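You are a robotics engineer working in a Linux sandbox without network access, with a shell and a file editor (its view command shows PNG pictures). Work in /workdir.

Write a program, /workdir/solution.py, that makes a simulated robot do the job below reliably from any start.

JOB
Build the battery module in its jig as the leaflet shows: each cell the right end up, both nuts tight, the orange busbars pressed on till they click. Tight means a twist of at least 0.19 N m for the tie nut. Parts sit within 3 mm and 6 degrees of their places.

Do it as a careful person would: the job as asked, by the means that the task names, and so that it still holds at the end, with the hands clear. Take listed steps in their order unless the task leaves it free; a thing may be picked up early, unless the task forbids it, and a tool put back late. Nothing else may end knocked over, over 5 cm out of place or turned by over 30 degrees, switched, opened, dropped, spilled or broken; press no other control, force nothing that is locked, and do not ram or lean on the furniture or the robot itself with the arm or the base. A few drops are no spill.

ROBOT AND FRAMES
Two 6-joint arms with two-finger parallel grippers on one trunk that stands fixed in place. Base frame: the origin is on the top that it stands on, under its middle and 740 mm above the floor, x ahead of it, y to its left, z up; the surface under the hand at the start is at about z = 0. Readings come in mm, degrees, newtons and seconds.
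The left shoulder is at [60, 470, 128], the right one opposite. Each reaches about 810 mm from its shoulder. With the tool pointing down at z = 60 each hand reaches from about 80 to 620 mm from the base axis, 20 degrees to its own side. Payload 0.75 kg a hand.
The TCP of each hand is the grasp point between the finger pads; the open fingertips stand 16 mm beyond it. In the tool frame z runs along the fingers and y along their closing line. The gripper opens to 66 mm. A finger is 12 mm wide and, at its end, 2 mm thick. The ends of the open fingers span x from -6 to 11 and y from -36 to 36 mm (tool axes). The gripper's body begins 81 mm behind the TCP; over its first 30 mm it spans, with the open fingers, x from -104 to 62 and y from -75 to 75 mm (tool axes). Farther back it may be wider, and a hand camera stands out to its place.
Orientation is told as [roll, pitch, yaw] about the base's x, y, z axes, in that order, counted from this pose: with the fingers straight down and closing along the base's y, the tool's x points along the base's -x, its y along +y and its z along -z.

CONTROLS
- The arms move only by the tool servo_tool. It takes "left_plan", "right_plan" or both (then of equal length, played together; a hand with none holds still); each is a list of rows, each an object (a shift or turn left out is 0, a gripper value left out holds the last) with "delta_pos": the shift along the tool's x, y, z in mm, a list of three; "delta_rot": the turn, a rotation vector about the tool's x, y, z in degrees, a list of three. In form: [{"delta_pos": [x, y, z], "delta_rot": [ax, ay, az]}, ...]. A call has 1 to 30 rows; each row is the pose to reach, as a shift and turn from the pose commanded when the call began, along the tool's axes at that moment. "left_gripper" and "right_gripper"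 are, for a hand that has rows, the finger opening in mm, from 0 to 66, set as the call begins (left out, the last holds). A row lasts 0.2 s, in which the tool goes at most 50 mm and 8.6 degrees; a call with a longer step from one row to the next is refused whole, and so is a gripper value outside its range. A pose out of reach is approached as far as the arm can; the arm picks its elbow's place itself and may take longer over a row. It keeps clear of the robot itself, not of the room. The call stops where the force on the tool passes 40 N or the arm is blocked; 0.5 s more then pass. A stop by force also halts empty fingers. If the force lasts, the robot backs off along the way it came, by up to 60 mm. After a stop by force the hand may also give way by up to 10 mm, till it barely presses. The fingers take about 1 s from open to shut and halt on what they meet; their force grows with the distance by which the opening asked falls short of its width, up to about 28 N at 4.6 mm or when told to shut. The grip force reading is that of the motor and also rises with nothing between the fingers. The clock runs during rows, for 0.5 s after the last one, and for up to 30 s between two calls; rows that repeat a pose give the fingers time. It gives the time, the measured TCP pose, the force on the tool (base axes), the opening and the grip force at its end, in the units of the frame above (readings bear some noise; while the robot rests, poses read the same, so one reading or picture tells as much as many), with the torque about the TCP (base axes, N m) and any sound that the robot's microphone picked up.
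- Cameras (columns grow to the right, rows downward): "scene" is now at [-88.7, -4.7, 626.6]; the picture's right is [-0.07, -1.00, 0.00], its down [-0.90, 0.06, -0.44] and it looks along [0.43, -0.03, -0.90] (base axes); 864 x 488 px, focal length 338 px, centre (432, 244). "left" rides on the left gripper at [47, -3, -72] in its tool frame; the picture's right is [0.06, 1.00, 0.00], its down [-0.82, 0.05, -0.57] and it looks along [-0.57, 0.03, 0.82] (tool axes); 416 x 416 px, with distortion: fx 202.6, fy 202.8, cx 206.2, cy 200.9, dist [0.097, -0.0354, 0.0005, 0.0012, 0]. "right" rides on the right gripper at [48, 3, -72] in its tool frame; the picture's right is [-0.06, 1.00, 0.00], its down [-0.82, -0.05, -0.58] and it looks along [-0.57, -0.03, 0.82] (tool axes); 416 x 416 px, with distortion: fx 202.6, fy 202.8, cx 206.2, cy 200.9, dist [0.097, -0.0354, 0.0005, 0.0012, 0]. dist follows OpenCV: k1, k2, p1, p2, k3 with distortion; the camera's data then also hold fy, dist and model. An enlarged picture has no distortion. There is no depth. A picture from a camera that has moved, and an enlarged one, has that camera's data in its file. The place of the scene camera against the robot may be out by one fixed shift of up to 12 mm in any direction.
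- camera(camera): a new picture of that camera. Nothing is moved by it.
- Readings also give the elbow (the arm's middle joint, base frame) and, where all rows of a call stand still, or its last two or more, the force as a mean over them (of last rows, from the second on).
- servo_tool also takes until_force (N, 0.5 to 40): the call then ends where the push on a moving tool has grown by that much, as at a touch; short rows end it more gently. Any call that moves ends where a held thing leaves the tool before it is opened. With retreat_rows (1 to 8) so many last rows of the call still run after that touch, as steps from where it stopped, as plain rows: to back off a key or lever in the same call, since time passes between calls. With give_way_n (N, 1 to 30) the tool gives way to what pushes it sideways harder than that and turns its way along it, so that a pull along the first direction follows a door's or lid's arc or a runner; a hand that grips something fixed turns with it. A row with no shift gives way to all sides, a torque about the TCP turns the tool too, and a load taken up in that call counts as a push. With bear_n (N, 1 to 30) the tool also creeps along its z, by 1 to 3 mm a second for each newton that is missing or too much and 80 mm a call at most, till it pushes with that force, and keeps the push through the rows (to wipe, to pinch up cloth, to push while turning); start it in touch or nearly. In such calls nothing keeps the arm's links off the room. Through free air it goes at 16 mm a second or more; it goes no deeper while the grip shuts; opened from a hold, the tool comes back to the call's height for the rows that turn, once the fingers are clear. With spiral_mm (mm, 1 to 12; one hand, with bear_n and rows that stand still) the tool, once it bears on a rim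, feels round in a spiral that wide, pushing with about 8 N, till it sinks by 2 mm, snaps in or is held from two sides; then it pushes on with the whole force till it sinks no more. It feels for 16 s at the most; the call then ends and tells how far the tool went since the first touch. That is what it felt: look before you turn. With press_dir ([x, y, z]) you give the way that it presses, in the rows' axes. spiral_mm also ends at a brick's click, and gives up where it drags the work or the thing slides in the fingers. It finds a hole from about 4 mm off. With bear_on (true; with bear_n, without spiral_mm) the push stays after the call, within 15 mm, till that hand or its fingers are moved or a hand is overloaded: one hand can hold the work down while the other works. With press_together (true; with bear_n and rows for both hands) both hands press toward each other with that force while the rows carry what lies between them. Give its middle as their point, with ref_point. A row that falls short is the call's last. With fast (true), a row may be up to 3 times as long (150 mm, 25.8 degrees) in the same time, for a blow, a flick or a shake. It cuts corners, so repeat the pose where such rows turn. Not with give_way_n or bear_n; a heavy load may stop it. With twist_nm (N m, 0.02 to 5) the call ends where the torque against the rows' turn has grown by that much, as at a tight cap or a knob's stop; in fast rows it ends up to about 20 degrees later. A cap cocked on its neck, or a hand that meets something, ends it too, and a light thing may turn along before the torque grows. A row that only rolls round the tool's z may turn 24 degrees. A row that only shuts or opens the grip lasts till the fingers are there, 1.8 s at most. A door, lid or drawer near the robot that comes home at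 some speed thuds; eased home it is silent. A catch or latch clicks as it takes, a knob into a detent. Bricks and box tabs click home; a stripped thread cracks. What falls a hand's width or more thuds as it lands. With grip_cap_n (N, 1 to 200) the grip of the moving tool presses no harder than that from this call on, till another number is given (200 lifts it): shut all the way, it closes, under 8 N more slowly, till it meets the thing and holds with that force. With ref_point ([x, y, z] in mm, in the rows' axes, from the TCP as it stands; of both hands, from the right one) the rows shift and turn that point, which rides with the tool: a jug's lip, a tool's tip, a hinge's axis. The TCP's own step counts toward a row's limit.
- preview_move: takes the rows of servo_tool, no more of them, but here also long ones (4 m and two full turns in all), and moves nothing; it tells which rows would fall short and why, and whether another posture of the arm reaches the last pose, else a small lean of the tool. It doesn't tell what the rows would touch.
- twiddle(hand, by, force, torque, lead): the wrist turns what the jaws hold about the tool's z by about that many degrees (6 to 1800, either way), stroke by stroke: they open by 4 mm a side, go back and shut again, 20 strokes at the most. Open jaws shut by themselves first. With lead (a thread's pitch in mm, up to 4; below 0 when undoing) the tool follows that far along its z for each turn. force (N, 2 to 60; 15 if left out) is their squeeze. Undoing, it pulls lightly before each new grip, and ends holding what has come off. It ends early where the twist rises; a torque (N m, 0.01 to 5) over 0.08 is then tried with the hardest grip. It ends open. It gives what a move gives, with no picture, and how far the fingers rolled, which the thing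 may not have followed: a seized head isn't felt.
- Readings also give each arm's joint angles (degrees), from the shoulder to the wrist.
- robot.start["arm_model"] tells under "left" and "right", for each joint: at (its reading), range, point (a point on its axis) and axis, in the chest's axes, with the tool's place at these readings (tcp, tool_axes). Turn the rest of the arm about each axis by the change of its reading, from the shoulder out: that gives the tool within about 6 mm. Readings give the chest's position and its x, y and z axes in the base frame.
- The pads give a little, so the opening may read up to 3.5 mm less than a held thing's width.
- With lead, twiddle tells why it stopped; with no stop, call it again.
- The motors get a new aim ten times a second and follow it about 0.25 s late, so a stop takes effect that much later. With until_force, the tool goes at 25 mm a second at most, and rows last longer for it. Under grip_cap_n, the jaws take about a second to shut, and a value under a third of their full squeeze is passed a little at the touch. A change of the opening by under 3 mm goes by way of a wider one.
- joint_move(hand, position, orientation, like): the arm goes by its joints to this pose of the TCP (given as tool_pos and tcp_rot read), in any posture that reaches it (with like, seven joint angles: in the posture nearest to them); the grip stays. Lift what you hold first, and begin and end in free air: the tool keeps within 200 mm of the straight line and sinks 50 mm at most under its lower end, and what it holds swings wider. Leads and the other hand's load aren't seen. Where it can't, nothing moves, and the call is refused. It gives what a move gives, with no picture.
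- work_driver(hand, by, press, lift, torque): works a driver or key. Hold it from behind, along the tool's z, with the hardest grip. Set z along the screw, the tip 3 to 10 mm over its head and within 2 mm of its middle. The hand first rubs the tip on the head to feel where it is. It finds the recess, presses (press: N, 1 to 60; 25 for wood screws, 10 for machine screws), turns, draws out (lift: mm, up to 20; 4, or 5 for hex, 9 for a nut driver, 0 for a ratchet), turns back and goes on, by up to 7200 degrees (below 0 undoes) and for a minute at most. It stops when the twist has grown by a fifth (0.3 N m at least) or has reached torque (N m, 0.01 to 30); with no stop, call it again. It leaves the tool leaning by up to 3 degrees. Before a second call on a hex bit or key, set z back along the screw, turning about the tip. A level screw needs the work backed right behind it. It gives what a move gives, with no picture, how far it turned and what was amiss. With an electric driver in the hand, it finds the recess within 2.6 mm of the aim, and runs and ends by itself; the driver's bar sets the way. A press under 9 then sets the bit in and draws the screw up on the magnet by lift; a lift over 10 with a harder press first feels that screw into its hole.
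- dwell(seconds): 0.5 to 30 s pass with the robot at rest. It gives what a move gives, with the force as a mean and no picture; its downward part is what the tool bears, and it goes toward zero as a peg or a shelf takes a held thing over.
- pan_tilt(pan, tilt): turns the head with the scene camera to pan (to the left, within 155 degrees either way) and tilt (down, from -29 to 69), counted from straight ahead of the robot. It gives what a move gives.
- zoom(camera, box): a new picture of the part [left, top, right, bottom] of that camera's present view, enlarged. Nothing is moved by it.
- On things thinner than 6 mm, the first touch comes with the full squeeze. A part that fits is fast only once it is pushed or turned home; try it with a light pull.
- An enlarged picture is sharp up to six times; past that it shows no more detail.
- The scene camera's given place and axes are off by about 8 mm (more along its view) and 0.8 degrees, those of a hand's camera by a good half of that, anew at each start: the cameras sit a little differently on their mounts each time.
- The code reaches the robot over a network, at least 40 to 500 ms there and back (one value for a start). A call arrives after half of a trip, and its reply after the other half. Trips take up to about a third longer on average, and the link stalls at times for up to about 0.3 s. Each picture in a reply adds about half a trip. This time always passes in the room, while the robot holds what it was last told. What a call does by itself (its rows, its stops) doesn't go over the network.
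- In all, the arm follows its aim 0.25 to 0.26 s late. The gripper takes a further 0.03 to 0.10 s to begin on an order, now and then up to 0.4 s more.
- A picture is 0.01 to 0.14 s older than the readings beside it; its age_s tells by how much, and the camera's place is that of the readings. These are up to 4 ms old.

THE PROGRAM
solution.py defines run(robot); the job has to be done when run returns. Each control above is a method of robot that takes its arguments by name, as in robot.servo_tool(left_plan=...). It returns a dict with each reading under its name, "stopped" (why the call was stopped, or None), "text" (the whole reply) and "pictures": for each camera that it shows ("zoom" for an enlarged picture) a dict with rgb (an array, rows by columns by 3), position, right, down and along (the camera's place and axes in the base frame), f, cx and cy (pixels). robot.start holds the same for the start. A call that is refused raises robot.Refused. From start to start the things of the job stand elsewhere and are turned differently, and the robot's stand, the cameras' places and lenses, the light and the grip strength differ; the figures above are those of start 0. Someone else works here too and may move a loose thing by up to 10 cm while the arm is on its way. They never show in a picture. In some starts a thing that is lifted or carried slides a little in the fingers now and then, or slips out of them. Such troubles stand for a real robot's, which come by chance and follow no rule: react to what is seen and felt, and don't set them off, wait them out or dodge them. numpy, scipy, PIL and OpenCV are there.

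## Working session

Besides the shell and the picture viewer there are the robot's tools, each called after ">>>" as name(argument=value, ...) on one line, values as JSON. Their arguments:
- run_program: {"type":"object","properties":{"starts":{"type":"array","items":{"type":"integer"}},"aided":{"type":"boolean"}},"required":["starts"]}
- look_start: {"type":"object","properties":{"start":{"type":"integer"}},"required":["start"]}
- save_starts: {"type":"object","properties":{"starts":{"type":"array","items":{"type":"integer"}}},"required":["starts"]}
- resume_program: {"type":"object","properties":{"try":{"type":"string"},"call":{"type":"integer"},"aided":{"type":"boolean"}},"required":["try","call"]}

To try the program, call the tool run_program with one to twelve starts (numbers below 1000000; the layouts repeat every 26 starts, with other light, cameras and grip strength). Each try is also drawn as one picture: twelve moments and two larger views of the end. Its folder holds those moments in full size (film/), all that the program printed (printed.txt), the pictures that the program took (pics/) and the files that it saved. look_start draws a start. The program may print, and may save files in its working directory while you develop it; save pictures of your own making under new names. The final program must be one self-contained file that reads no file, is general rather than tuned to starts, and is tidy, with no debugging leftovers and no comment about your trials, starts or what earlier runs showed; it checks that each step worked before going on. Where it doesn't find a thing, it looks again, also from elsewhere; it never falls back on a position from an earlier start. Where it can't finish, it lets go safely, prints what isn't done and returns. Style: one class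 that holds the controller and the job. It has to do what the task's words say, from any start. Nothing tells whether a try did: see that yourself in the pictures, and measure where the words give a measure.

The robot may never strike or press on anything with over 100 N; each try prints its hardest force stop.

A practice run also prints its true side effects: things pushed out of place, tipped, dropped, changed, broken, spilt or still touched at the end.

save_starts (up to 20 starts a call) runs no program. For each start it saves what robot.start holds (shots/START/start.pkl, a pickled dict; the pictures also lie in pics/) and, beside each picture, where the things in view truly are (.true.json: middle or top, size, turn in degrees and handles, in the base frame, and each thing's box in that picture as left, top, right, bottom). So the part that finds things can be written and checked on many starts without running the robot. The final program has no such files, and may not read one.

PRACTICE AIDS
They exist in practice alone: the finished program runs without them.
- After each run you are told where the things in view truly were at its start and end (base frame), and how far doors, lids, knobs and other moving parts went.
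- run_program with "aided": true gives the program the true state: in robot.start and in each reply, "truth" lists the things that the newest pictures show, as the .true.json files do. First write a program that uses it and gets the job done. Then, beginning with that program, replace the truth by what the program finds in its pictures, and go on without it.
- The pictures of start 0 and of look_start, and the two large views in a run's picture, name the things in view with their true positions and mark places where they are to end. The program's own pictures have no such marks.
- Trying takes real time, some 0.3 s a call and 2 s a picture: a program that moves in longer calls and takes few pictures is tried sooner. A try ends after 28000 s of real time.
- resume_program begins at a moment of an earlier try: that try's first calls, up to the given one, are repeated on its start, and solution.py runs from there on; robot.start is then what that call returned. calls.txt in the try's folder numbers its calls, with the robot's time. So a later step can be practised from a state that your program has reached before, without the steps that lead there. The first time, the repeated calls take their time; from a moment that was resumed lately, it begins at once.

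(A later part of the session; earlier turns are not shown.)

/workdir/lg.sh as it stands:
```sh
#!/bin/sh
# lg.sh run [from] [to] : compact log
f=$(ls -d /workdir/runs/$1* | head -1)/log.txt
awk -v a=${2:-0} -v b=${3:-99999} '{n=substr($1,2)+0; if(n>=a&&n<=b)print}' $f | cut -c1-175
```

View /workdir/runs/029_start4/film.png

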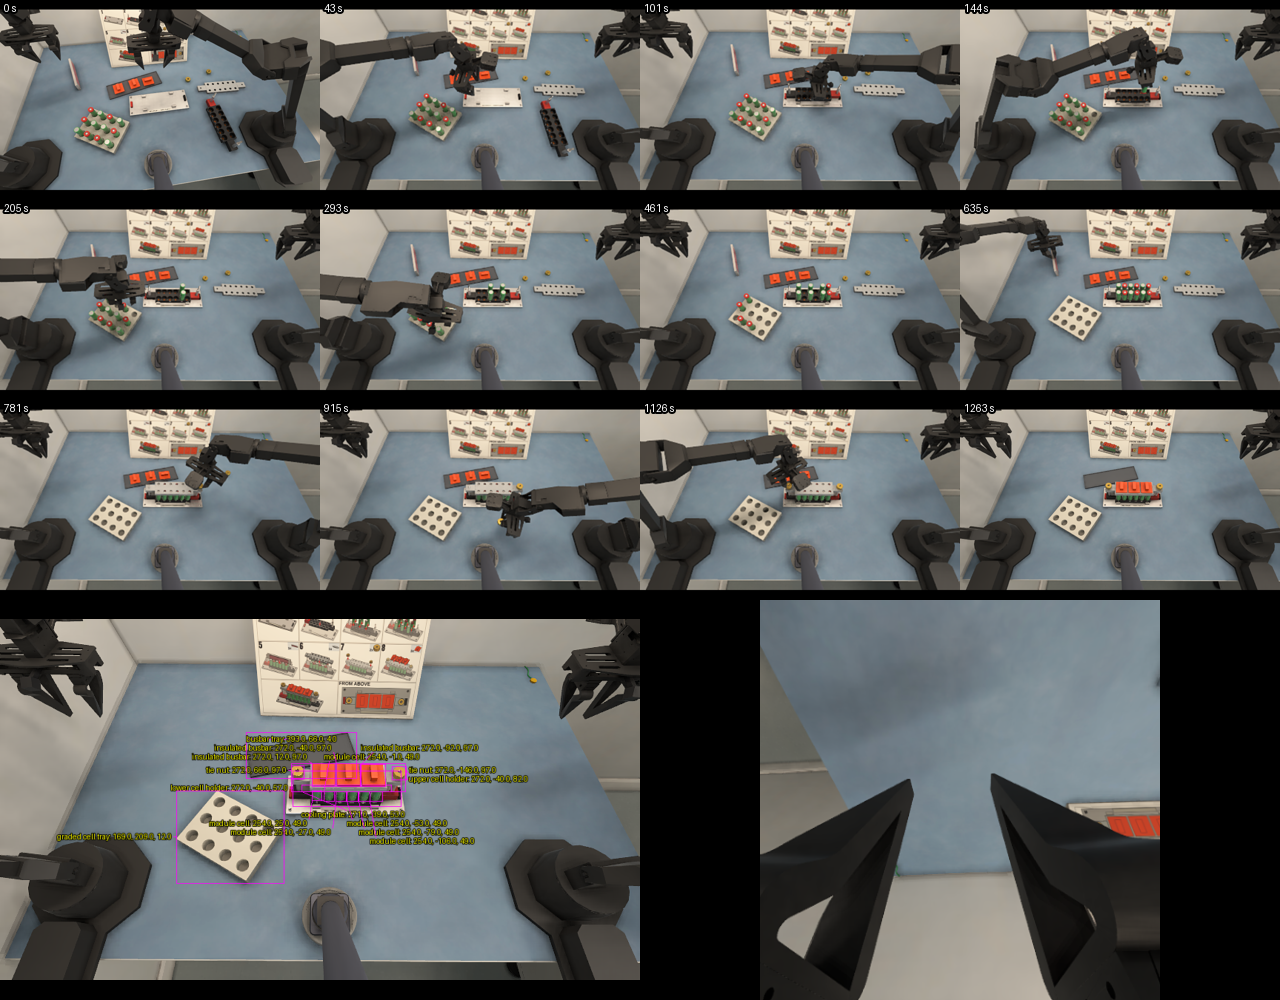

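```bash
cd /workdir; ls runs/029_start4 runs/029_start4/film; sed -i 's|/workdir/runs/$1\*|/workdir/runs/$1*|' lg.sh; ./lg.sh 029_start4 | grep -E '\*\*|CHECK|found' | head -120
```

```text
runs/029_start4:
calls.txt
cp_1.pkl
cp_10.pkl
cp_11.pkl
cp_12.pkl
cp_13.pkl
cp_14.pkl
cp_15.pkl
cp_16.pkl
cp_17.pkl
cp_18.pkl
cp_19.pkl
cp_2.pkl
cp_20.pkl
cp_3.pkl
cp_4.pkl
cp_5.pkl
cp_6.pkl
cp_7.pkl
cp_8.pkl
cp_9.pkl
dev.pkl
film
film.png
log.txt
pics
printed.txt
replies.txt
solution.py
v

runs/029_start4/film:
00_0s.png
01_43s.png
02_101s.png
03_144s.png
04_205s.png
05_293s.png
06_461s.png
07_635s.png
08_781s.png
09_915s.png
10_1126s.png
11_1263s.png
[15] found jig 1.91 [258. -58.   0.] -90
[15] found leaflet 1.92 [512. -52.   0.] -2
[15] found lower 1.41 [ 118. -314.    0.] 6
[15] found upper 1.95 [ 302. -384.    0.] 87
[15] found plus 1.85 [127. 130.   4.] 0
[15] found plus 1.83 [188. 146.   4.] 0
[15] found plus 1.82 [191. 246.   4.] 0
[15] found plus 1.82 [108. 191.   4.] 0
[15] found plus 1.81 [130. 230.   4.] 0
[15] found plus 1.81 [231. 223.   4.] 0
[16] found minus 1.8 [166.44 107.68   4.  ] 0
[16] found minus 1.78 [150.44 268.68   4.  ] 0
[16] found minus 1.76 [147.44 168.68   4.  ] 0
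[16] found minus 1.75 [ 86.44 152.68   4.  ] 0
[16] found minus 1.69 [209.44 184.68   4.  ] 0
[16] found minus 1.64 [169.44 207.68   4.  ] 0
[16] found plate 1.93 [484. 344.   0.] 18
[16] found busbar 1.9 [384. -26.   5.] 6
[16] found busbar 1.89 [378.  44.   5.] 102
[16] found busbar 1.88 [362. 120.   5.] 102
[16] found nut 1.71 [ 366. -231.    0.] 0
[16] found nut 1.68 [ 400. -353.    0.] 0
[38] ** choice lower right 3.5 0.6 0 [ -0.37   0.    21.3   18.82  -0.   179.01]
[48] ** gripped 61.0 33.1 [-0.33 -0.73 -0.07 -0.05  0.   -0.34]
[50] ** in hand [  5.25  -0.11  20.42  18.9    0.12 178.81] 61.0
[53] ** in hand [  5.41  -0.12  20.41  18.85  -0.12 178.85] 61.0
[57] ** in hand [  5.5   -0.14  20.38  18.84  -0.24 178.83] 61.0
[61] ** in hand [  5.39  -0.14  20.43  17.11  -0.3  179.  ] 61.0
[61] ** lowered 2 [ 0.15 -0.24  4.18 -0.13  1.34 -0.09]
[64] ** in hand [  5.4   -0.15  20.42  16.98  -0.35 179.02] 61.0
[67] ** in hand [  5.4   -0.15  20.42  16.92  -0.41 179.04] 61.0
[67] ** lowered 2 [ 0.43 -0.48  2.85 -0.04  0.47  0.04]
[69] ** in hand [  5.4   -0.15  20.41  17.03  -0.41 179.02] 61.0
[69] ** lowered -3 [0.04 0.13 0.15 0.07 0.14 0.02]
[74] ** verified lower [-0.1  -0.19  0.32 -0.23  0.03 -0.06] 0.3 0.4
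[74] CHECKPOINT 1 t=121.0 real=101
[74] ** choice minus left 4.8 0.6 300 [  0.01  -0.    69.31  -0.   -14.    -0.  ]
[84] ** gripped 19.9 32.5 [ 0.37 -0.04 -1.22  0.35 -0.18 -0.02]
[86] ** in hand [18.29  0.28 65.08 -0.33 15.05 -0.08] 19.9
[89] ** in hand [18.45  0.43 64.81 -0.47 14.94  0.12] 19.9
[92] ** in hand [18.47  0.54 64.82 -0.56 14.97  0.17] 19.9
[98] ** lowered 11 [-0.56  0.44  7.8   0.14  0.33 -0.02]
[99] ** lowered -2 [ 1.86  0.99 -0.29  0.03 -0.06  0.07]
[102] ** verified minus [-0.34 -0.13  0.41 -0.15  0.34  0.01] 0.4 0.4
[102] CHECKPOINT 2 t=161.6 real=126
[102] ** choice minus left 8.6 0.7 20 [ -1.07   0.    69.25  -0.   -20.    -0.  ]
[112] ** gripped 20.0 33.3 [-0.67 -0.91 -1.33 -0.14  0.1   0.15]
[114] ** in hand [21.59 -0.19 64.34  0.1  20.55  0.04] 20.0
[118] ** in hand [25.32  0.07 61.21 -0.16 22.3   0.16] 20.0
[121] ** in hand [25.2   0.11 61.15 -0.21 22.09  0.19] 20.0
[123] ** lowered 11 [-1.04  0.06  7.16 -0.17  0.49 -0.27]
[124] ** lowered -2 [0.72 0.8  0.1  0.09 0.07 0.04]
[127] ** verified minus [ 0.28 -0.23  0.31 -0.14  0.12 -0.29] 0.4 0.3
[127] CHECKPOINT 3 t=200.1 real=149
[127] ** choice minus left 2.4 0.5 20 [ 1.08 -0.   69.25 -0.   -8.   -0.  ]
[137] ** gripped 20.1 33.0 [-0.01 -0.03 -0.5   0.02 -0.05  0.07]
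[139] ** in hand [12.62 -2.6  66.95  2.54  9.49  0.15] 20.1
[142] ** in hand [12.96 -2.34 66.44  2.32  9.41  0.3 ] 20.1
[145] ** in hand [13.15 -2.08 66.36  2.09  9.51  0.37] 20.1
[154] ** lowered 11 [-0.85  0.71  8.61  0.11  0.23 -0.27]
[155] ** lowered -2 [ 0.21  0.18 -0.01  0.09  0.03  0.13]
[158] ** verified minus [ 2.31  1.76 -0.82  1.45 -0.82  0.71] 2.9 -0.8
[158] CHECKPOINT 4 t=245.6 real=194
[158] ** choice minus left 3.9 0.6 100 [ 1.08 -0.   69.25 -0.   -8.   -0.  ]
[166] ** gripped 19.9 32.6 [-0.25  0.87 -0.92 -0.3   0.    0.32]
[168] ** in hand [14.65 -0.88 65.66  0.8   9.26 -0.15] 19.9
[171] ** in hand [14.98 -1.04 65.93  0.91  9.58 -0.21] 19.9
[173] ** in hand [15.05 -0.87 65.96  0.75  9.64 -0.13] 19.9
[178] ** lowered 11 [-1.25  0.35  8.26 -0.18  0.16  0.16]
[179] ** lowered -2 [ 0.47  0.72  0.57  0.2  -0.16  0.02]
[182] ** verified minus [-0.33 -0.07  1.14  0.34  0.52 -0.07] 0.3 1.1
[182] CHECKPOINT 5 t=287.9 real=232
[182] ** choice minus left 2.4 0.5 0 [ 1.08 -0.   69.25 -0.   -8.   -0.  ]
[192] ** gripped 19.8 33.0 [ 0.71 -0.74  0.09 -0.32 -0.09 -0.13]
[194] ** in hand [ 9.96  1.13 69.51 -1.04  7.61 -0.63] 19.8
[197] ** in hand [10.39  0.68 68.8  -0.7   7.57 -0.9 ] 19.8
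[200] ** in hand [10.46  0.63 68.77 -0.67  7.59 -0.9 ] 19.8
[202] ** lowered 11 [-0.45  0.77  9.47  0.02  0.24  0.04]
[203] ** lowered -2 [ 0.18  1.01  0.29  0.2  -0.17  0.16]
[206] ** verified minus [ 0.91  0.28  0.8   0.5  -0.34 -0.04] 0.9 0.8
[206] CHECKPOINT 6 t=324.7 real=262
[206] ** choice minus left 13.0 0.5 100 [ -1.07   0.    69.25  -0.   -20.    -0.  ]
[214] ** gripped 20.2 33.3 [ 0.97  0.5   0.12  0.14 -0.1  -0.16]
[216] ** in hand [25.84 -0.18 63.64  0.19 21.51 -0.3 ] 20.2
[220] ** in hand [26.   -0.5  63.39  0.36 21.35 -0.36] 20.2
[222] ** in hand [26.01 -0.45 63.34  0.28 21.32 -0.32] 20.2
[224] ** lowered 11 [-0.7   0.16 10.42 -0.06  0.03 -0.07]
[225] ** lowered -2 [-0.26  0.22  0.42  0.12 -0.18  0.2 ]
[228] ** verified minus [ 0.04 -0.16  1.39  0.03 -0.38 -0.02] 0.2 1.4
[228] CHECKPOINT 7 t=365.8 real=298
[228] ** choice plus left 9.2 0.6 0 [ -1.07   0.    69.25  -0.   -20.    -0.  ]
[240] ** gripped 19.8 33.4 [ 0.12 -0.37 -0.25 -0.02 -0.08 -0.  ]
[242] ** in hand [21.64  1.94 65.66 -2.03 19.27 -0.32] 19.8
[245] ** in hand [21.59  1.94 66.38 -1.97 19.57 -0.31] 19.8
[247] ** in hand [22.28  1.83 65.88 -1.91 19.97 -0.35] 19.8
[256] ** lowered 11 [-0.29  0.66  7.48 -0.18  0.18 -0.11]
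[257] ** lowered -2 [ 1.06  1.57 -0.63  0.36 -0.34 -0.12]
[260] ** verified plus [ 0.63  0.8  -0.18  0.59  0.2  -0.24] 1.0 -0.2
[260] CHECKPOINT 8 t=412.7 real=335
[260] ** choice plus right 12.0 0.7 260 [  1.07  -0.    69.25  31.26  -0.   177.27]
[273] ** gripped 20.0 32.9 [-0.66  0.14  0.33  0.03  0.03 -0.27]
[275] ** in hand [ 23.71  -0.97  63.55  31.38  -1.44 177.08] 20.0
[277] ** in hand [ 24.    -0.88  63.46  31.7   -1.33 177.08] 20.0
[280] ** in hand [ 23.94  -0.92  63.45  31.53  -1.37 177.11] 20.0
[282] ** lowered 11 [ 0.21 -0.31 10.53 -0.02  0.09 -0.12]
[283] ** lowered -2 [ 0.18  0.55  0.67  0.1   0.36 -0.21]
[286] ** verified plus [ 1.15 -0.38  1.16 -0.14 -0.53 -0.24] 1.2 1.2
[286] CHECKPOINT 9 t=455.9 real=364
[286] ** choice plus left 4.5 0.5 80 [ 1.08 -0.   69.25 -0.   -8.   -0.  ]
[298] ** gripped 20.2 32.4 [-0.27 -0.34  0.08  0.01 -0.14 -0.08]
[300] ** in hand [13.04 -1.89 68.24  2.    9.98 -0.09] 20.2
[303] ** in hand [13.39 -1.88 68.2   1.94 10.27 -0.03] 20.2
[306] ** in hand [15.71 -2.47 67.47  2.39 12.14 -0.61] 20.2
[309] ** lowered 11 [-1.45  0.36  7.74  0.19  0.06  0.09]
[310] ** lowered -2 [-0.52  0.18 -0.66  0.19 -0.03 -0.21]
[313] ** verified plus [-1.21 -2.43  2.36 -1.94  0.53  0.47] 2.7 2.4
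[313] CHECKPOINT 10 t=502.9 real=399
[313] ** choice plus left 5.7 0.6 40 [  0.01  -0.    69.31  -0.   -14.    -0.  ]
[323] ** gripped 19.9 33.4 [ 0.15  0.49  0.59  0.07 -0.15  0.45]
[325] ** in hand [20.91 -0.35 65.98  0.51 17.14  0.49] 19.9
```

```bash
cd /workdir; ./lg.sh 029_start4 0 40 | grep -E 'lower|jig' | head -40; ls runs/029_start4/v | head -20; cat mont.py
```

```text
[15]    s sees jig12 ok n=274 share=0.99 surp=1.8 step=[-2.45  0.48  3.86  0.4   0.49 -0.17]
[15]    s sees jig12 ok n=274 share=0.99 surp=4.5 step=[-0.46 14.47  3.88  0.42  0.49 -0.16]
[15]    s sees jig12 NO n=274 share=0.21 surp=1.0 step=[ 0.13  3.46 -0.09 -0.03 -0.12 -0.45]
[15]    s sees jig12 NO n=274 share=0.30 surp=0.9 step=[ 1.88 -2.36  0.58 -0.08  0.01 -0.42]
[15]    s sees jig12 NO n=255 share=0.29 surp=0.9 step=[ 0.7  -2.67  0.88  0.1   0.03 -0.32]
[15]    s sees jig12 NO n=255 share=0.28 surp=0.9 step=[ 1.65  0.39 -0.95  0.47 -0.21 -0.12]
[15]    s sees jig12 NO n=274 share=0.25 surp=0.7 step=[ 1.85  0.37  0.86 -0.21  0.09 -0.51]
[15]    s sees jig12 NO n=274 share=0.24 surp=0.5 step=[ 0.68  0.84 -0.49 -0.07 -0.23 -0.4 ]
[15]    s sees jig12 NO n=274 share=0.24 surp=2.2 step=[-0.99  5.81  3.55 -0.44  0.4  -0.6 ]
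[15]    s sees jig12 NO n=274 share=0.28 surp=0.8 step=[-0.65 -0.35  1.96  0.29  0.15 -0.17]
[15]    s sees jig12 NO n=255 share=0.37 surp=2.2 step=[ 1.9   3.67 -2.43  0.28 -0.89  0.56]
[15]    s sees jig12 NO n=274 share=0.36 surp=2.0 step=[ 1.19 -4.41 -1.39  0.03 -0.76  0.32]
[15] found jig 1.91 [258. -58.   0.] -90
[15]    s sees jig12 ok n=274 share=0.99 surp=1.8 step=[-2.45  0.48  3.86  0.4   0.49 -0.17]
[15]    s sees lower14 ok n=402 share=0.82 surp=1.2 step=[-1.93  1.28  0.91 -0.02  0.13 -0.01]
[15]    s sees lower14 ok n=379 share=0.60 surp=0.8 step=[-1.77  1.68  0.14  0.06  0.07  0.04]
[15]    s sees lower14 ok n=421 share=0.59 surp=0.4 step=[0.46 0.21 0.28 0.02 0.06 0.06]
[15]    s sees lower14 NO n=407 share=0.45 surp=0.6 step=[-1.32  1.35  0.02  0.06  0.06  0.05]
[15]    s sees lower14 NO n=368 share=0.48 surp=0.7 step=[ 0.16  0.24 -0.17  0.09  0.15 -0.04]
[15]    s sees lower14 NO n=424 share=0.33 surp=0.5 step=[ 0.81  0.55 -0.01  0.07  0.07  0.09]
[15] found lower 1.41 [ 118. -314.    0.] 6
[15]    s sees lower14 ok n=402 share=0.82 surp=1.2 step=[-1.93  1.28  0.91 -0.02  0.13 -0.01]
[22]    l sees jig12 ok n=260 share=0.62 surp=4.1 step=[14.73 36.98 -3.04  2.65 -0.41 -2.17]
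[24]    l sees jig12 ok n=194 share=0.99 surp=1.9 step=[-1.64  0.17 -1.45  0.25  0.18 -0.22]
[26]    l sees jig12 ok n=160 share=0.94 surp=1.4 step=[ 0.14 -0.08  0.74 -0.13  0.19  0.33]
[33]    r sees jig12 ok n=192 share=0.88 surp=2.8 step=[  0.77 -14.21  -9.45  -2.28   2.52   0.01]
[35]    r sees jig12 ok n=173 share=0.93 surp=1.9 step=[ 1.36  0.59  1.4  -0.04  0.07 -0.17]
[37]    r sees jig12 ok n=242 share=0.95 surp=2.8 step=[ 1.68 -0.26  0.14  0.19  0.5  -0.2 ]
[38] ** choice lower right 3.5 0.6 0 [ -0.37   0.    21.3   18.82  -0.   179.01]
0007.jpg
0008.jpg
0009.jpg
0010.jpg
0011.jpg
0012.jpg
0013.jpg
0014.jpg
0015.jpg
0016.jpg
0018.jpg
0020.jpg
0022.jpg
0024.jpg
0026.jpg
0029.jpg
0031.jpg
0033.jpg
0035.jpg
0037.jpg
import sys,cv2,numpy as np,glob
# usage: mont.py cols scale files...
cols=int(sys.argv[1]); sc=float(sys.argv[2]); fs=sys.argv[3:]
ims=[]
for f in fs:
    im=cv2.imread(f); im=cv2.resize(im,None,fx=sc,fy=sc,interpolation=cv2.INTER_AREA if sc<1 else cv2.INTER_CUBIC)
    cv2.putText(im,f.split('/')[-1][:-4],(3,13),0,0.45,(0,255,255),1); ims.append(im)
h=max(i.shape[0] for i in ims); w=max(i.shape[1] for i in ims)
rows=(len(ims)+cols-1)//cols
m=np.zeros((rows*h,cols*w,3),np.uint8)
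for k,i in enumerate(ims): m[k//cols*h:k//cols*h+i.shape[0],k%cols*w:k%cols*w+i.shape[1]]=i
cv2.imwrite('/workdir/pics/m.png',m)
```

```bash
cd /workdir; python mont.py 2 1 runs/029_start4/v/0007.jpg runs/029_start4/v/0010.jpg runs/029_start4/v/0011.jpg runs/029_start4/v/0074.jpg
```

```text
(no output)
```

View /workdir/pics/m.png

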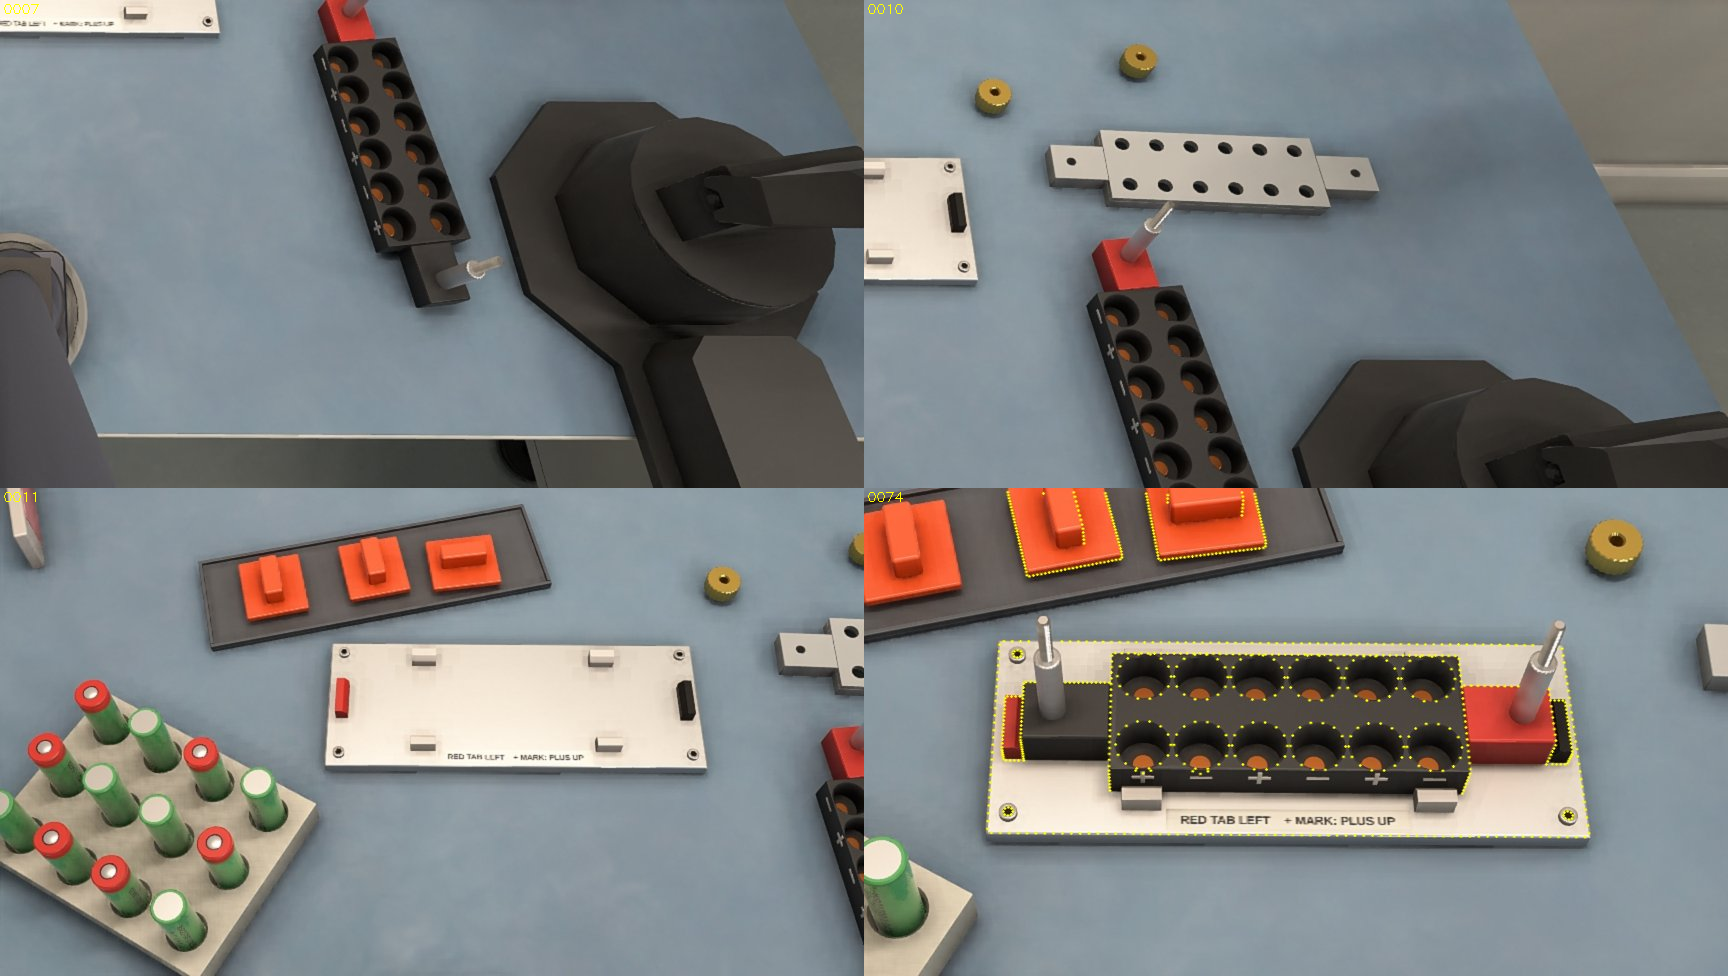

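```bash
cd /workdir; ./lg.sh 029_start6 36 70 | grep -vE ' sees ' | head -60; cat runs/029_start6/replies.txt | head -20
```

```text
[36] r move to [233.5 -92.8 156.8] err=[ 1.18  0.25 -3.5  -0.3   0.17 -0.2 ] F=[1.8, 2.7, -1.6] g=65.7 
[38] r move to [ 331.6 -440.1  227.8] err=[ 1.03  0.37 -2.29 -0.11  0.19  0.18] F=[3.8, -0.1, -1.0] g=65.7 
[38] ** choice lower right 40.8 0.5 0 [  0.37  -0.    21.3   -0.   -12.    -0.  ]
[40] r move to [  75.8 -309.3   92. ] err=[-0.19 -0.49  0.74  0.04 -0.14  0.06] F=[-0.4, -0.5, 4.8] g=65.7 
[42] r move to [  79.8 -307.9   47.7] err=[-0.59  0.07  1.52  0.31 -0.19  0.33] F=[-0.6, -0.2, 5.4] g=65.7 
[44] r move to [  79.7 -308.    46.8] err=[-1.19  0.35  0.58  0.23 -0.15  0.39] F=[-1.0, 0.4, 4.1] g=65.7 
[45] r move to [  80.  -307.9   46.5] err=[-0.89  0.45  0.18 -0.12  0.03  0.26] F=[-2.6, -5.4, -1.9] g=65.7 
[46] r move to [  80.3 -308.    47. ] err=[-0.59  0.35  0.68 -0.08  0.12 -0.04] F=[2.4, 5.6, -1.1] g=65.7 
[47] r move (contact) to [  80.4 -307.6   45.4] err=[-0.06  0.76 24.26 -0.25 -0.06 -0.24] F=[0.6, -1.7, 2.6] g=65.7 
[48] r move to [  80.8 -307.5   47.1] err=[ 0.44  0.86 25.95 -0.12 -0.24 -0.17] F=[0.4, -0.8, 5.4] g=65.7 
[48] ** MISHAP the lower holder the right arm did not get where it was sent
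[50] r move (contact) to [  80.6 -305.9  100.2] err=[ 0.11  2.05 23.55 -0.41  0.12  0.13] F=[-0.4, 2.6, -6.1] g=65.7 
[53] r move to [ 329.7 -440.3  227.1] err=[-0.11 -0.18 -2.81  0.04  0.31  0.02] F=[-3.7, -0.1, -3.2] g=65.7 
[62] ** choice lower right 28.1 0.5 0 [  0.37  -0.    21.3   -0.   -12.    -0.  ]
[64] r move to [  82.5 -308.4   90.8] err=[ 1.58 -0.12 -0.42 -0.17 -0.14 -0.43] F=[-0.6, 0.0, 4.1] g=65.7 
[66] r move to [  80.9 -307.7   47.4] err=[ 0.01  0.05  1.13 -0.07  0.31  0.07] F=[0.7, 0.0, 5.0] g=65.7 
[68] r move to [  81.4 -308.2   47.1] err=[ 0.19 -0.24  0.77 -0.3   0.1  -0.2 ] F=[1.0, 1.9, 0.0] g=65.7 
[69] r move (contact) to [  81.8 -308.2   46.5] err=[ 1.11 -0.21 25.32 -0.34 -0.03 -0.51] F=[1.0, -1.8, 3.7] g=65.7 
[70] r move to [  81.7 -307.9   48. ] err=[ 1.01  0.09 26.82 -0.34 -0.03 -0.21] F=[-1.6, 1.1, 4.8] g=65.7 
[70] ** MISHAP the lower holder the right arm did not get where it was sent
47 servo_tool None ["right hand out of reach, approached as far as the arm can: row 2 (row 2: the arm would meet the robot's body; short by 4.0 mm and 0.0 degrees)"]
69 servo_tool None ["right hand out of reach, approached as far as the arm can: row 2 (row 2: the arm would meet the robot's body; short by 4.0 mm and 0.0 degrees)"]
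90 servo_tool None ["right hand out of reach, approached as far as the arm can: row 2 (row 2: the arm would meet the robot's body; short by 5.0 mm and 0.0 degrees)"]
112 servo_tool None ["right hand out of reach, approached as far as the arm can: row 2 (row 2: the arm would meet the robot's body; short by 6.0 mm and 1.0 degrees)"]
133 servo_tool None ["right hand out of reach, approached as far as the arm can: row 2 (row 2: the arm would meet the robot's body; short by 5.0 mm and 0.0 degrees)"]
157 servo_tool None ["right hand out of reach, approached as far as the arm can: row 2 (row 2: the arm would meet the robot's body; short by 5.0 mm and 0.0 degrees)"]
```

```bash
cd /workdir; ./lg.sh 029_start3 | grep -E '\*\*|CHECK|found' | awk '/CHECKPOINT 13 /{p=1} p' | head -120
```

```text
[326] CHECKPOINT 13 t=531.2 real=428
[326] ** choice plate left 3.6 0.6 0 [ 1.08 -0.   47.25 -0.   -8.   -0.  ]
[335] ** gripped 11.4 20.3 [-0.51 -0.66 -0.52 -0.12 -0.06 -0.02]
[337] ** in hand [ 7.6  -0.01 46.12  0.15  7.99 -0.17] 11.4
[343] ** in hand [ 8.12 -0.05 45.51  0.07  8.34 -0.16] 11.4
[346] ** in hand [ 8.09  0.22 46.78 -0.18  8.05 -0.13] 11.4
[352] ** in hand [ 8.29  0.25 46.48 -0.2   8.3  -0.14] 11.4
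[352] ** lowered 37 [ 1.03  0.04 37.67  0.21  0.46 -0.09]
[355] ** in hand [ 8.03  0.34 46.92 -0.26  7.62 -0.14] 11.4
[355] ** lowered 21 [ 1.3  -0.23 20.72  0.08 -0.35 -0.14]
[360] ** verified plate [ 1.09  0.4  -1.21 -0.05  0.08 -0.35] 1.4 -1.1
[360] CHECKPOINT 14 t=589.5 real=474
[360] ** choice upper right 5.5 0.6 180 [ -0.01   0.    19.31  21.94  -0.   178.66]
[367] ** gripped 61.0 19.9 [ 0.83  0.02 -0.26  0.14 -0.07 -0.11]
[369] ** in hand [  4.28   0.09  18.5   21.82   0.57 178.64] 61.0
[373] ** in hand [  5.15   0.02  22.03  22.04   0.37 178.64] 61.0
[375] ** in hand [   5.16    0.01   22.06  -21.97   -0.32 -178.62] 61.0
[377] ** in hand [   5.22    0.02   21.97  -21.89   -0.25 -178.61] 61.0
[377] ** lowered 20 [ 1.13 -0.42 19.27  0.37  0.05 -0.1 ]
[379] ** in hand [   5.21    0.02   21.99  -21.95   -0.26 -178.62] 61.0
[379] ** lowered 10 [ 1.07  0.5   7.97  0.12 -0.53  0.01]
[381] ** in hand [   5.16    0.02   22.06  -21.63   -0.26 -178.67] 61.0
[381] ** lowered -3 [ 0.18  0.66  0.21  0.06 -0.05 -0.05]
[387] ** verified upper [ 1.3  -0.28  0.48 -0.26 -0.19 -0.18] 1.4 0.8
[387] CHECKPOINT 15 t=626.1 real=509
[387] ** choice nut right 0.7 0.6 220 [  0.   0.  21.   0.   0. 180.]
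[393] ** gripped 25.1 19.7 [ 0.57 -0.41  0.09  0.22 -0.   -0.38]
[395] ** in hand [  0.96  -0.08  20.19   4.23  -0.96 179.58] 25.1
[397] ** in hand [  0.8   -0.05  20.37   3.5    0.05 179.61] 25.1
[399] ** in hand [  0.86   0.06  20.24   3.11   1.11 179.61] 25.1
[400] ** lowered 3 [-0.22  0.15  6.94 -0.18  0.23 -0.23]
[403] ** verified nut [-0.09 -0.07  6.44 -0.9  -0.6   0.44] 0.1 6.4
[412] ** nut [-0.19  0.1   6.21  0.05 -0.03 -0.  ]
[419] ** nut [-0.21  0.07  5.73  0.09 -0.05 -0.  ]
[426] ** nut [-0.35  0.03  5.28  0.14 -0.03 -0.  ]
[433] ** nut [-0.44  0.01  4.84  0.18 -0.05 -0.  ]
[440] ** nut [-0.54 -0.02  4.28  0.23 -0.04 -0.  ]
[445] ** nut [-0.61 -0.07  3.69  0.26 -0.04 -0.  ]
[451] ** nut [-0.68 -0.11  3.09  0.29 -0.03 -0.  ]
[457] ** nut [-0.75 -0.11  2.57  0.34 -0.02 -0.  ]
[463] ** nut [-0.8  -0.12  2.12  0.39  0.01 -0.  ]
[468] ** nut [-0.86 -0.12  1.57  0.45  0.04 -0.  ]
[474] ** nut [-0.93 -0.14  0.89  0.5   0.07 -0.  ]
[480] ** nut [-0.97 -0.14  0.51  0.55  0.1  -0.  ]
[486] ** nut [-1.02 -0.14  0.12  0.6   0.15 -0.  ]
[492] ** twists [0.3  0.4  0.48]
[495] ** nut [-1.03 -0.15 -0.03  0.61  0.11 -0.  ]
[496] CHECKPOINT 16 t=801.2 real=713
[496] ** choice nut right 5625.6 0.7 220 [  0.   0.  21.   0.   0. 180.]
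[496] ** choice nut right 0.2 0.0 220 [  3.42  -0.    20.4   31.26  -0.   177.27]
[504] ** gripped 24.9 20.1 [-0.02  0.19 -0.45  0.19  0.06 -0.06]
[506] ** in hand [  4.14  -0.11  19.86  31.86   0.33 177.13] 24.9
[508] ** aside [136. -66.   0.] 0.09256996955176447 199
[514] ** choice nut left 0.7 0.7 20 [ 0.  0. 21.  0.  0. -0.]
[527] ** gripped 24.9 20.2 [-0.4   0.57 -0.27  0.23  0.05  0.02]
[529] ** in hand [ 1.22 -0.28 19.93  0.94  0.47 -0.14] 24.9
[531] ** in hand [ 1.12 -0.14 20.26  0.16  0.91 -0.3 ] 24.9
[533] ** in hand [ 1.14 -0.17 20.29 -0.03  1.07 -1.46] 24.9
[535] ** lowered 3 [ 3.65  0.08 10.16  0.22 -1.03  0.16]
[539] ** in hand [ 4.74 -0.23 16.75 -0.48 20.65 -2.91] 24.5
[541] ** lowered 3 [ 3.2   0.97 11.25  0.46 -1.29  0.16]
[545] ** in hand [ 6.62 -0.39 14.35 -1.05 36.45 -3.54] 24.5
[547] ** lowered 3 [ 3.81  1.23  9.63  0.56 -1.06  0.1 ]
[551] ** in hand [ 6.12 -0.35 12.75 -1.78 49.77 -2.75] 24.5
[553] ** lowered 3 [ 2.4   1.28 10.36  0.36 -1.    0.4 ]
[557] ** in hand [-0.1   0.31 17.74 -2.3  26.71 -3.55] 24.5
[560] ** lowered 3 [ 4.16  0.72 10.25  0.48 -1.    0.2 ]
[564] ** in hand [-6.06  0.06 18.29 -2.49 -1.52 -5.33] 24.5
[566] ** lowered 3 [ 3.07  0.69  7.68  0.41 -1.01 -0.41]
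[573] ** verified nut [23.05 -6.12  1.48 -0.54 -0.39  0.62] 23.8 1.5
[573] ** MISHAP a tie nut it does not sit in its place
[582] ** choice nut left 0.9 0.7 40 [ 0.  0. 21.  0.  0. -0.]
[590] ** gripped 24.8 20.0 [ 0.49 -0.39 -0.1  -0.09 -0.01  0.13]
[592] ** in hand [ 1.43 -0.12 20.27 -0.82  0.16 -2.56] 24.8
[594] ** in hand [ 1.45 -0.12 20.12 -0.85 -0.26  0.01] 24.8
[596] ** in hand [ 1.53 -0.1  20.03 -0.97 -0.16  0.91] 24.8
[599] ** lowered 3 [ 2.35  1.26  8.54  0.39 -0.73 -0.18]
[606] ** MISHAP a tie nut it is not seen in its place
[635] ** MISHAP a tie nut none was found
[664] ** MISHAP a tie nut none was found
[693] ** MISHAP a tie nut none was found
[722] ** MISHAP a tie nut none was found
```

```bash
cd /workdir; ./lg.sh 029_start3 526 542; ls runs/029_start3/v | awk '$1>"0526" && $1<"0610"' | tr '\n' ' '; cd runs/029_start3/v; python ../../../mont.py 4 0.7 0529.jpg 0531.jpg 0533.jpg 0539.jpg 0545.jpg 0557.jpg 0569.jpg 0596.jpg
```

```text
[526] l move to [136.5 -62.3  20.3] err=[-0.68  0.27 -0.77  0.21  0.14  0.03] F=[0.8, -11.7, -2.3] g=38.7 
[527] ** gripped 24.9 20.2 [-0.4   0.57 -0.27  0.23  0.05  0.02]
[528] l move (contact) to [136.4 -60.7  64. ] err=[-0.35  1.27 -1.93  0.39  0.12 -0.05] F=[0.9, 0.6, -5.9] g=24.9 
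[529]    l sees nut33 ok n=43 share=0.92 surp=2.4 step=[-0.89  1.85  0.85  0.54  1.05  0.17]
[529] ** in hand [ 1.22 -0.28 19.93  0.94  0.47 -0.14] 24.9
[530] l move to [274.5 160.4 149.2] err=[-0.23 -1.29 -1.98  0.46  0.21  0.1 ] F=[3.8, -8.3, 1.2] g=24.9 
[531]    l sees nut33 ok n=48 share=0.95 surp=1.3 step=[ 0.12 -0.1  -0.35  0.45 -0.8   0.14]
[531]    l sees jig12 ok n=118 share=0.98 surp=1.5 step=[ 0.46 -0.25 -0.58 -0.17  0.07 -0.01]
[531]    l sees lower14 ok n=53 share=0.91 surp=1.7 step=[ 0.06 -0.47  0.39 -0.03 -0.01  0.07]
[531]    l sees upper15 NO n=116 share=0.34 surp=3.8 step=[-1.06 -0.23 -1.    0.27 -0.24 -0.09]
[531] ** in hand [ 1.12 -0.14 20.26  0.16  0.91 -0.3 ] 24.9
[532] l move (contact) to [274.7 162.1 129.7] err=[-0.19  0.36  0.96  0.04  0.06 -0.11] F=[0.4, -1.1, 2.6] g=24.9 
[533]    l sees nut33 ok n=46 share=0.90 surp=0.9 step=[-0.09  0.01 -0.03  0.15 -0.19  1.16]
[533]    l sees jig12 ok n=114 share=0.91 surp=1.1 step=[ 0.03  0.38 -0.1  -0.04  0.1  -0.01]
[533]    l sees lower14 ok n=45 share=0.91 surp=1.5 step=[-0.18 -0.33  0.27  0.03  0.   -0.01]
[533]    l sees upper15 NO n=90 share=0.30 surp=4.3 step=[-1.29 -0.1  -0.57  0.13 -0.28 -0.15]
[533] ** in hand [ 1.14 -0.17 20.29 -0.03  1.07 -1.46] 24.9
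[534] l move to [274.9 162.2 129.2] err=[-0.11  0.33  0.4   0.05 -0.12 -0.04] F=[4.2, -5.4, -0.6] g=24.9 
[535] l move (contact) to [275.  158.6 121. ] err=[-0.1  -3.28  7.11 -1.03 -0.22  0.16] F=[0.1, -3.1, 13.8] g=24.5 
[535] ** lowered 3 [ 3.65  0.08 10.16  0.22 -1.03  0.16]
[536] l move (contact) to [274.8 158.8 129.1] err=[-0.16  0.21 -1.75  0.19  0.11 -0.07] F=[0.8, -1.3, -4.9] g=24.5 
[537] l move (contact) to [275.5 163.1 129.2] err=[ 0.54  1.24  0.38  0.24 -0.22 -0.14] F=[-2.8, 4.5, -2.6] g=24.5 
[538]    l sees nut33 NO n=43 share=0.34 surp=4.0 step=[ 0.18 -1.22 -0.1   1.41 -0.07 -0.12]
[538]    l sees jig12 ok n=114 share=0.90 surp=0.6 step=[-0.07  0.04 -0.05 -0.06  0.07  0.  ]
[538]    l sees lower14 ok n=46 share=0.93 surp=1.8 step=[-0.17 -0.41  0.3   0.04  0.01  0.02]
[538]    l sees upper15 NO n=93 share=0.28 surp=4.9 step=[-1.43 -0.08 -0.51  0.12 -0.33 -0.19]
[539]    l sees nut33 ok n=43 share=0.97 surp=2.7 step=[-0.04  3.65  3.49 19.56 -0.61  1.67]
[539]    l sees jig12 ok n=114 share=0.94 surp=1.1 step=[ 0.08  0.21 -0.15 -0.05  0.01 -0.  ]
[539]    l sees lower14 ok n=46 share=0.89 surp=1.3 step=[-0.15 -0.25  0.15  0.04  0.02  0.01]
[539]    l sees upper15 NO n=88 share=0.30 surp=5.0 step=[-1.3  -0.22 -0.75  0.19 -0.28 -0.13]
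[539] ** in hand [ 4.74 -0.23 16.75 -0.48 20.65 -2.91] 24.5
[540] l move to [275.6 164.3 125.7] err=[ 0.4   0.21 -0.12  0.23 -0.17  0.02] F=[5.4, -7.0, -0.3] g=24.5 
[541] l move (contact) to [275.9 161.3 119.1] err=[ 0.72 -2.85  8.14 -1.29 -0.45  0.15] F=[0.2, -2.2, 12.8] g=24.5 
[541] ** lowered 3 [ 3.2   0.97 11.25  0.46 -1.29  0.16]
[542] l move (contact) to [275.5 162.1 126.3] err=[-0.45  0.88 -1.54  0.28  0.   -0.06] F=[0.0, -0.5, -6.1] g=24.5 
0529.jpg 0531.jpg 0533.jpg 0538.jpg 0539.jpg 0544.jpg 0545.jpg 0550.jpg 0551.jpg 0556.jpg 0557.jpg 0563.jpg 0564.jpg 0569.jpg 0572.jpg 0573.jpg 0574.jpg 0575.jpg 0576.jpg 0577.jpg 0578.jpg 0579.jpg 0580.jpg 0581.jpg 0582.jpg 0584.jpg 0586.jpg 0592.jpg 0594.jpg 0596.jpg 0602.jpg 0605.jpg 0606.jpg 0607.jpg 0608.jpg 0609.jpg 
```

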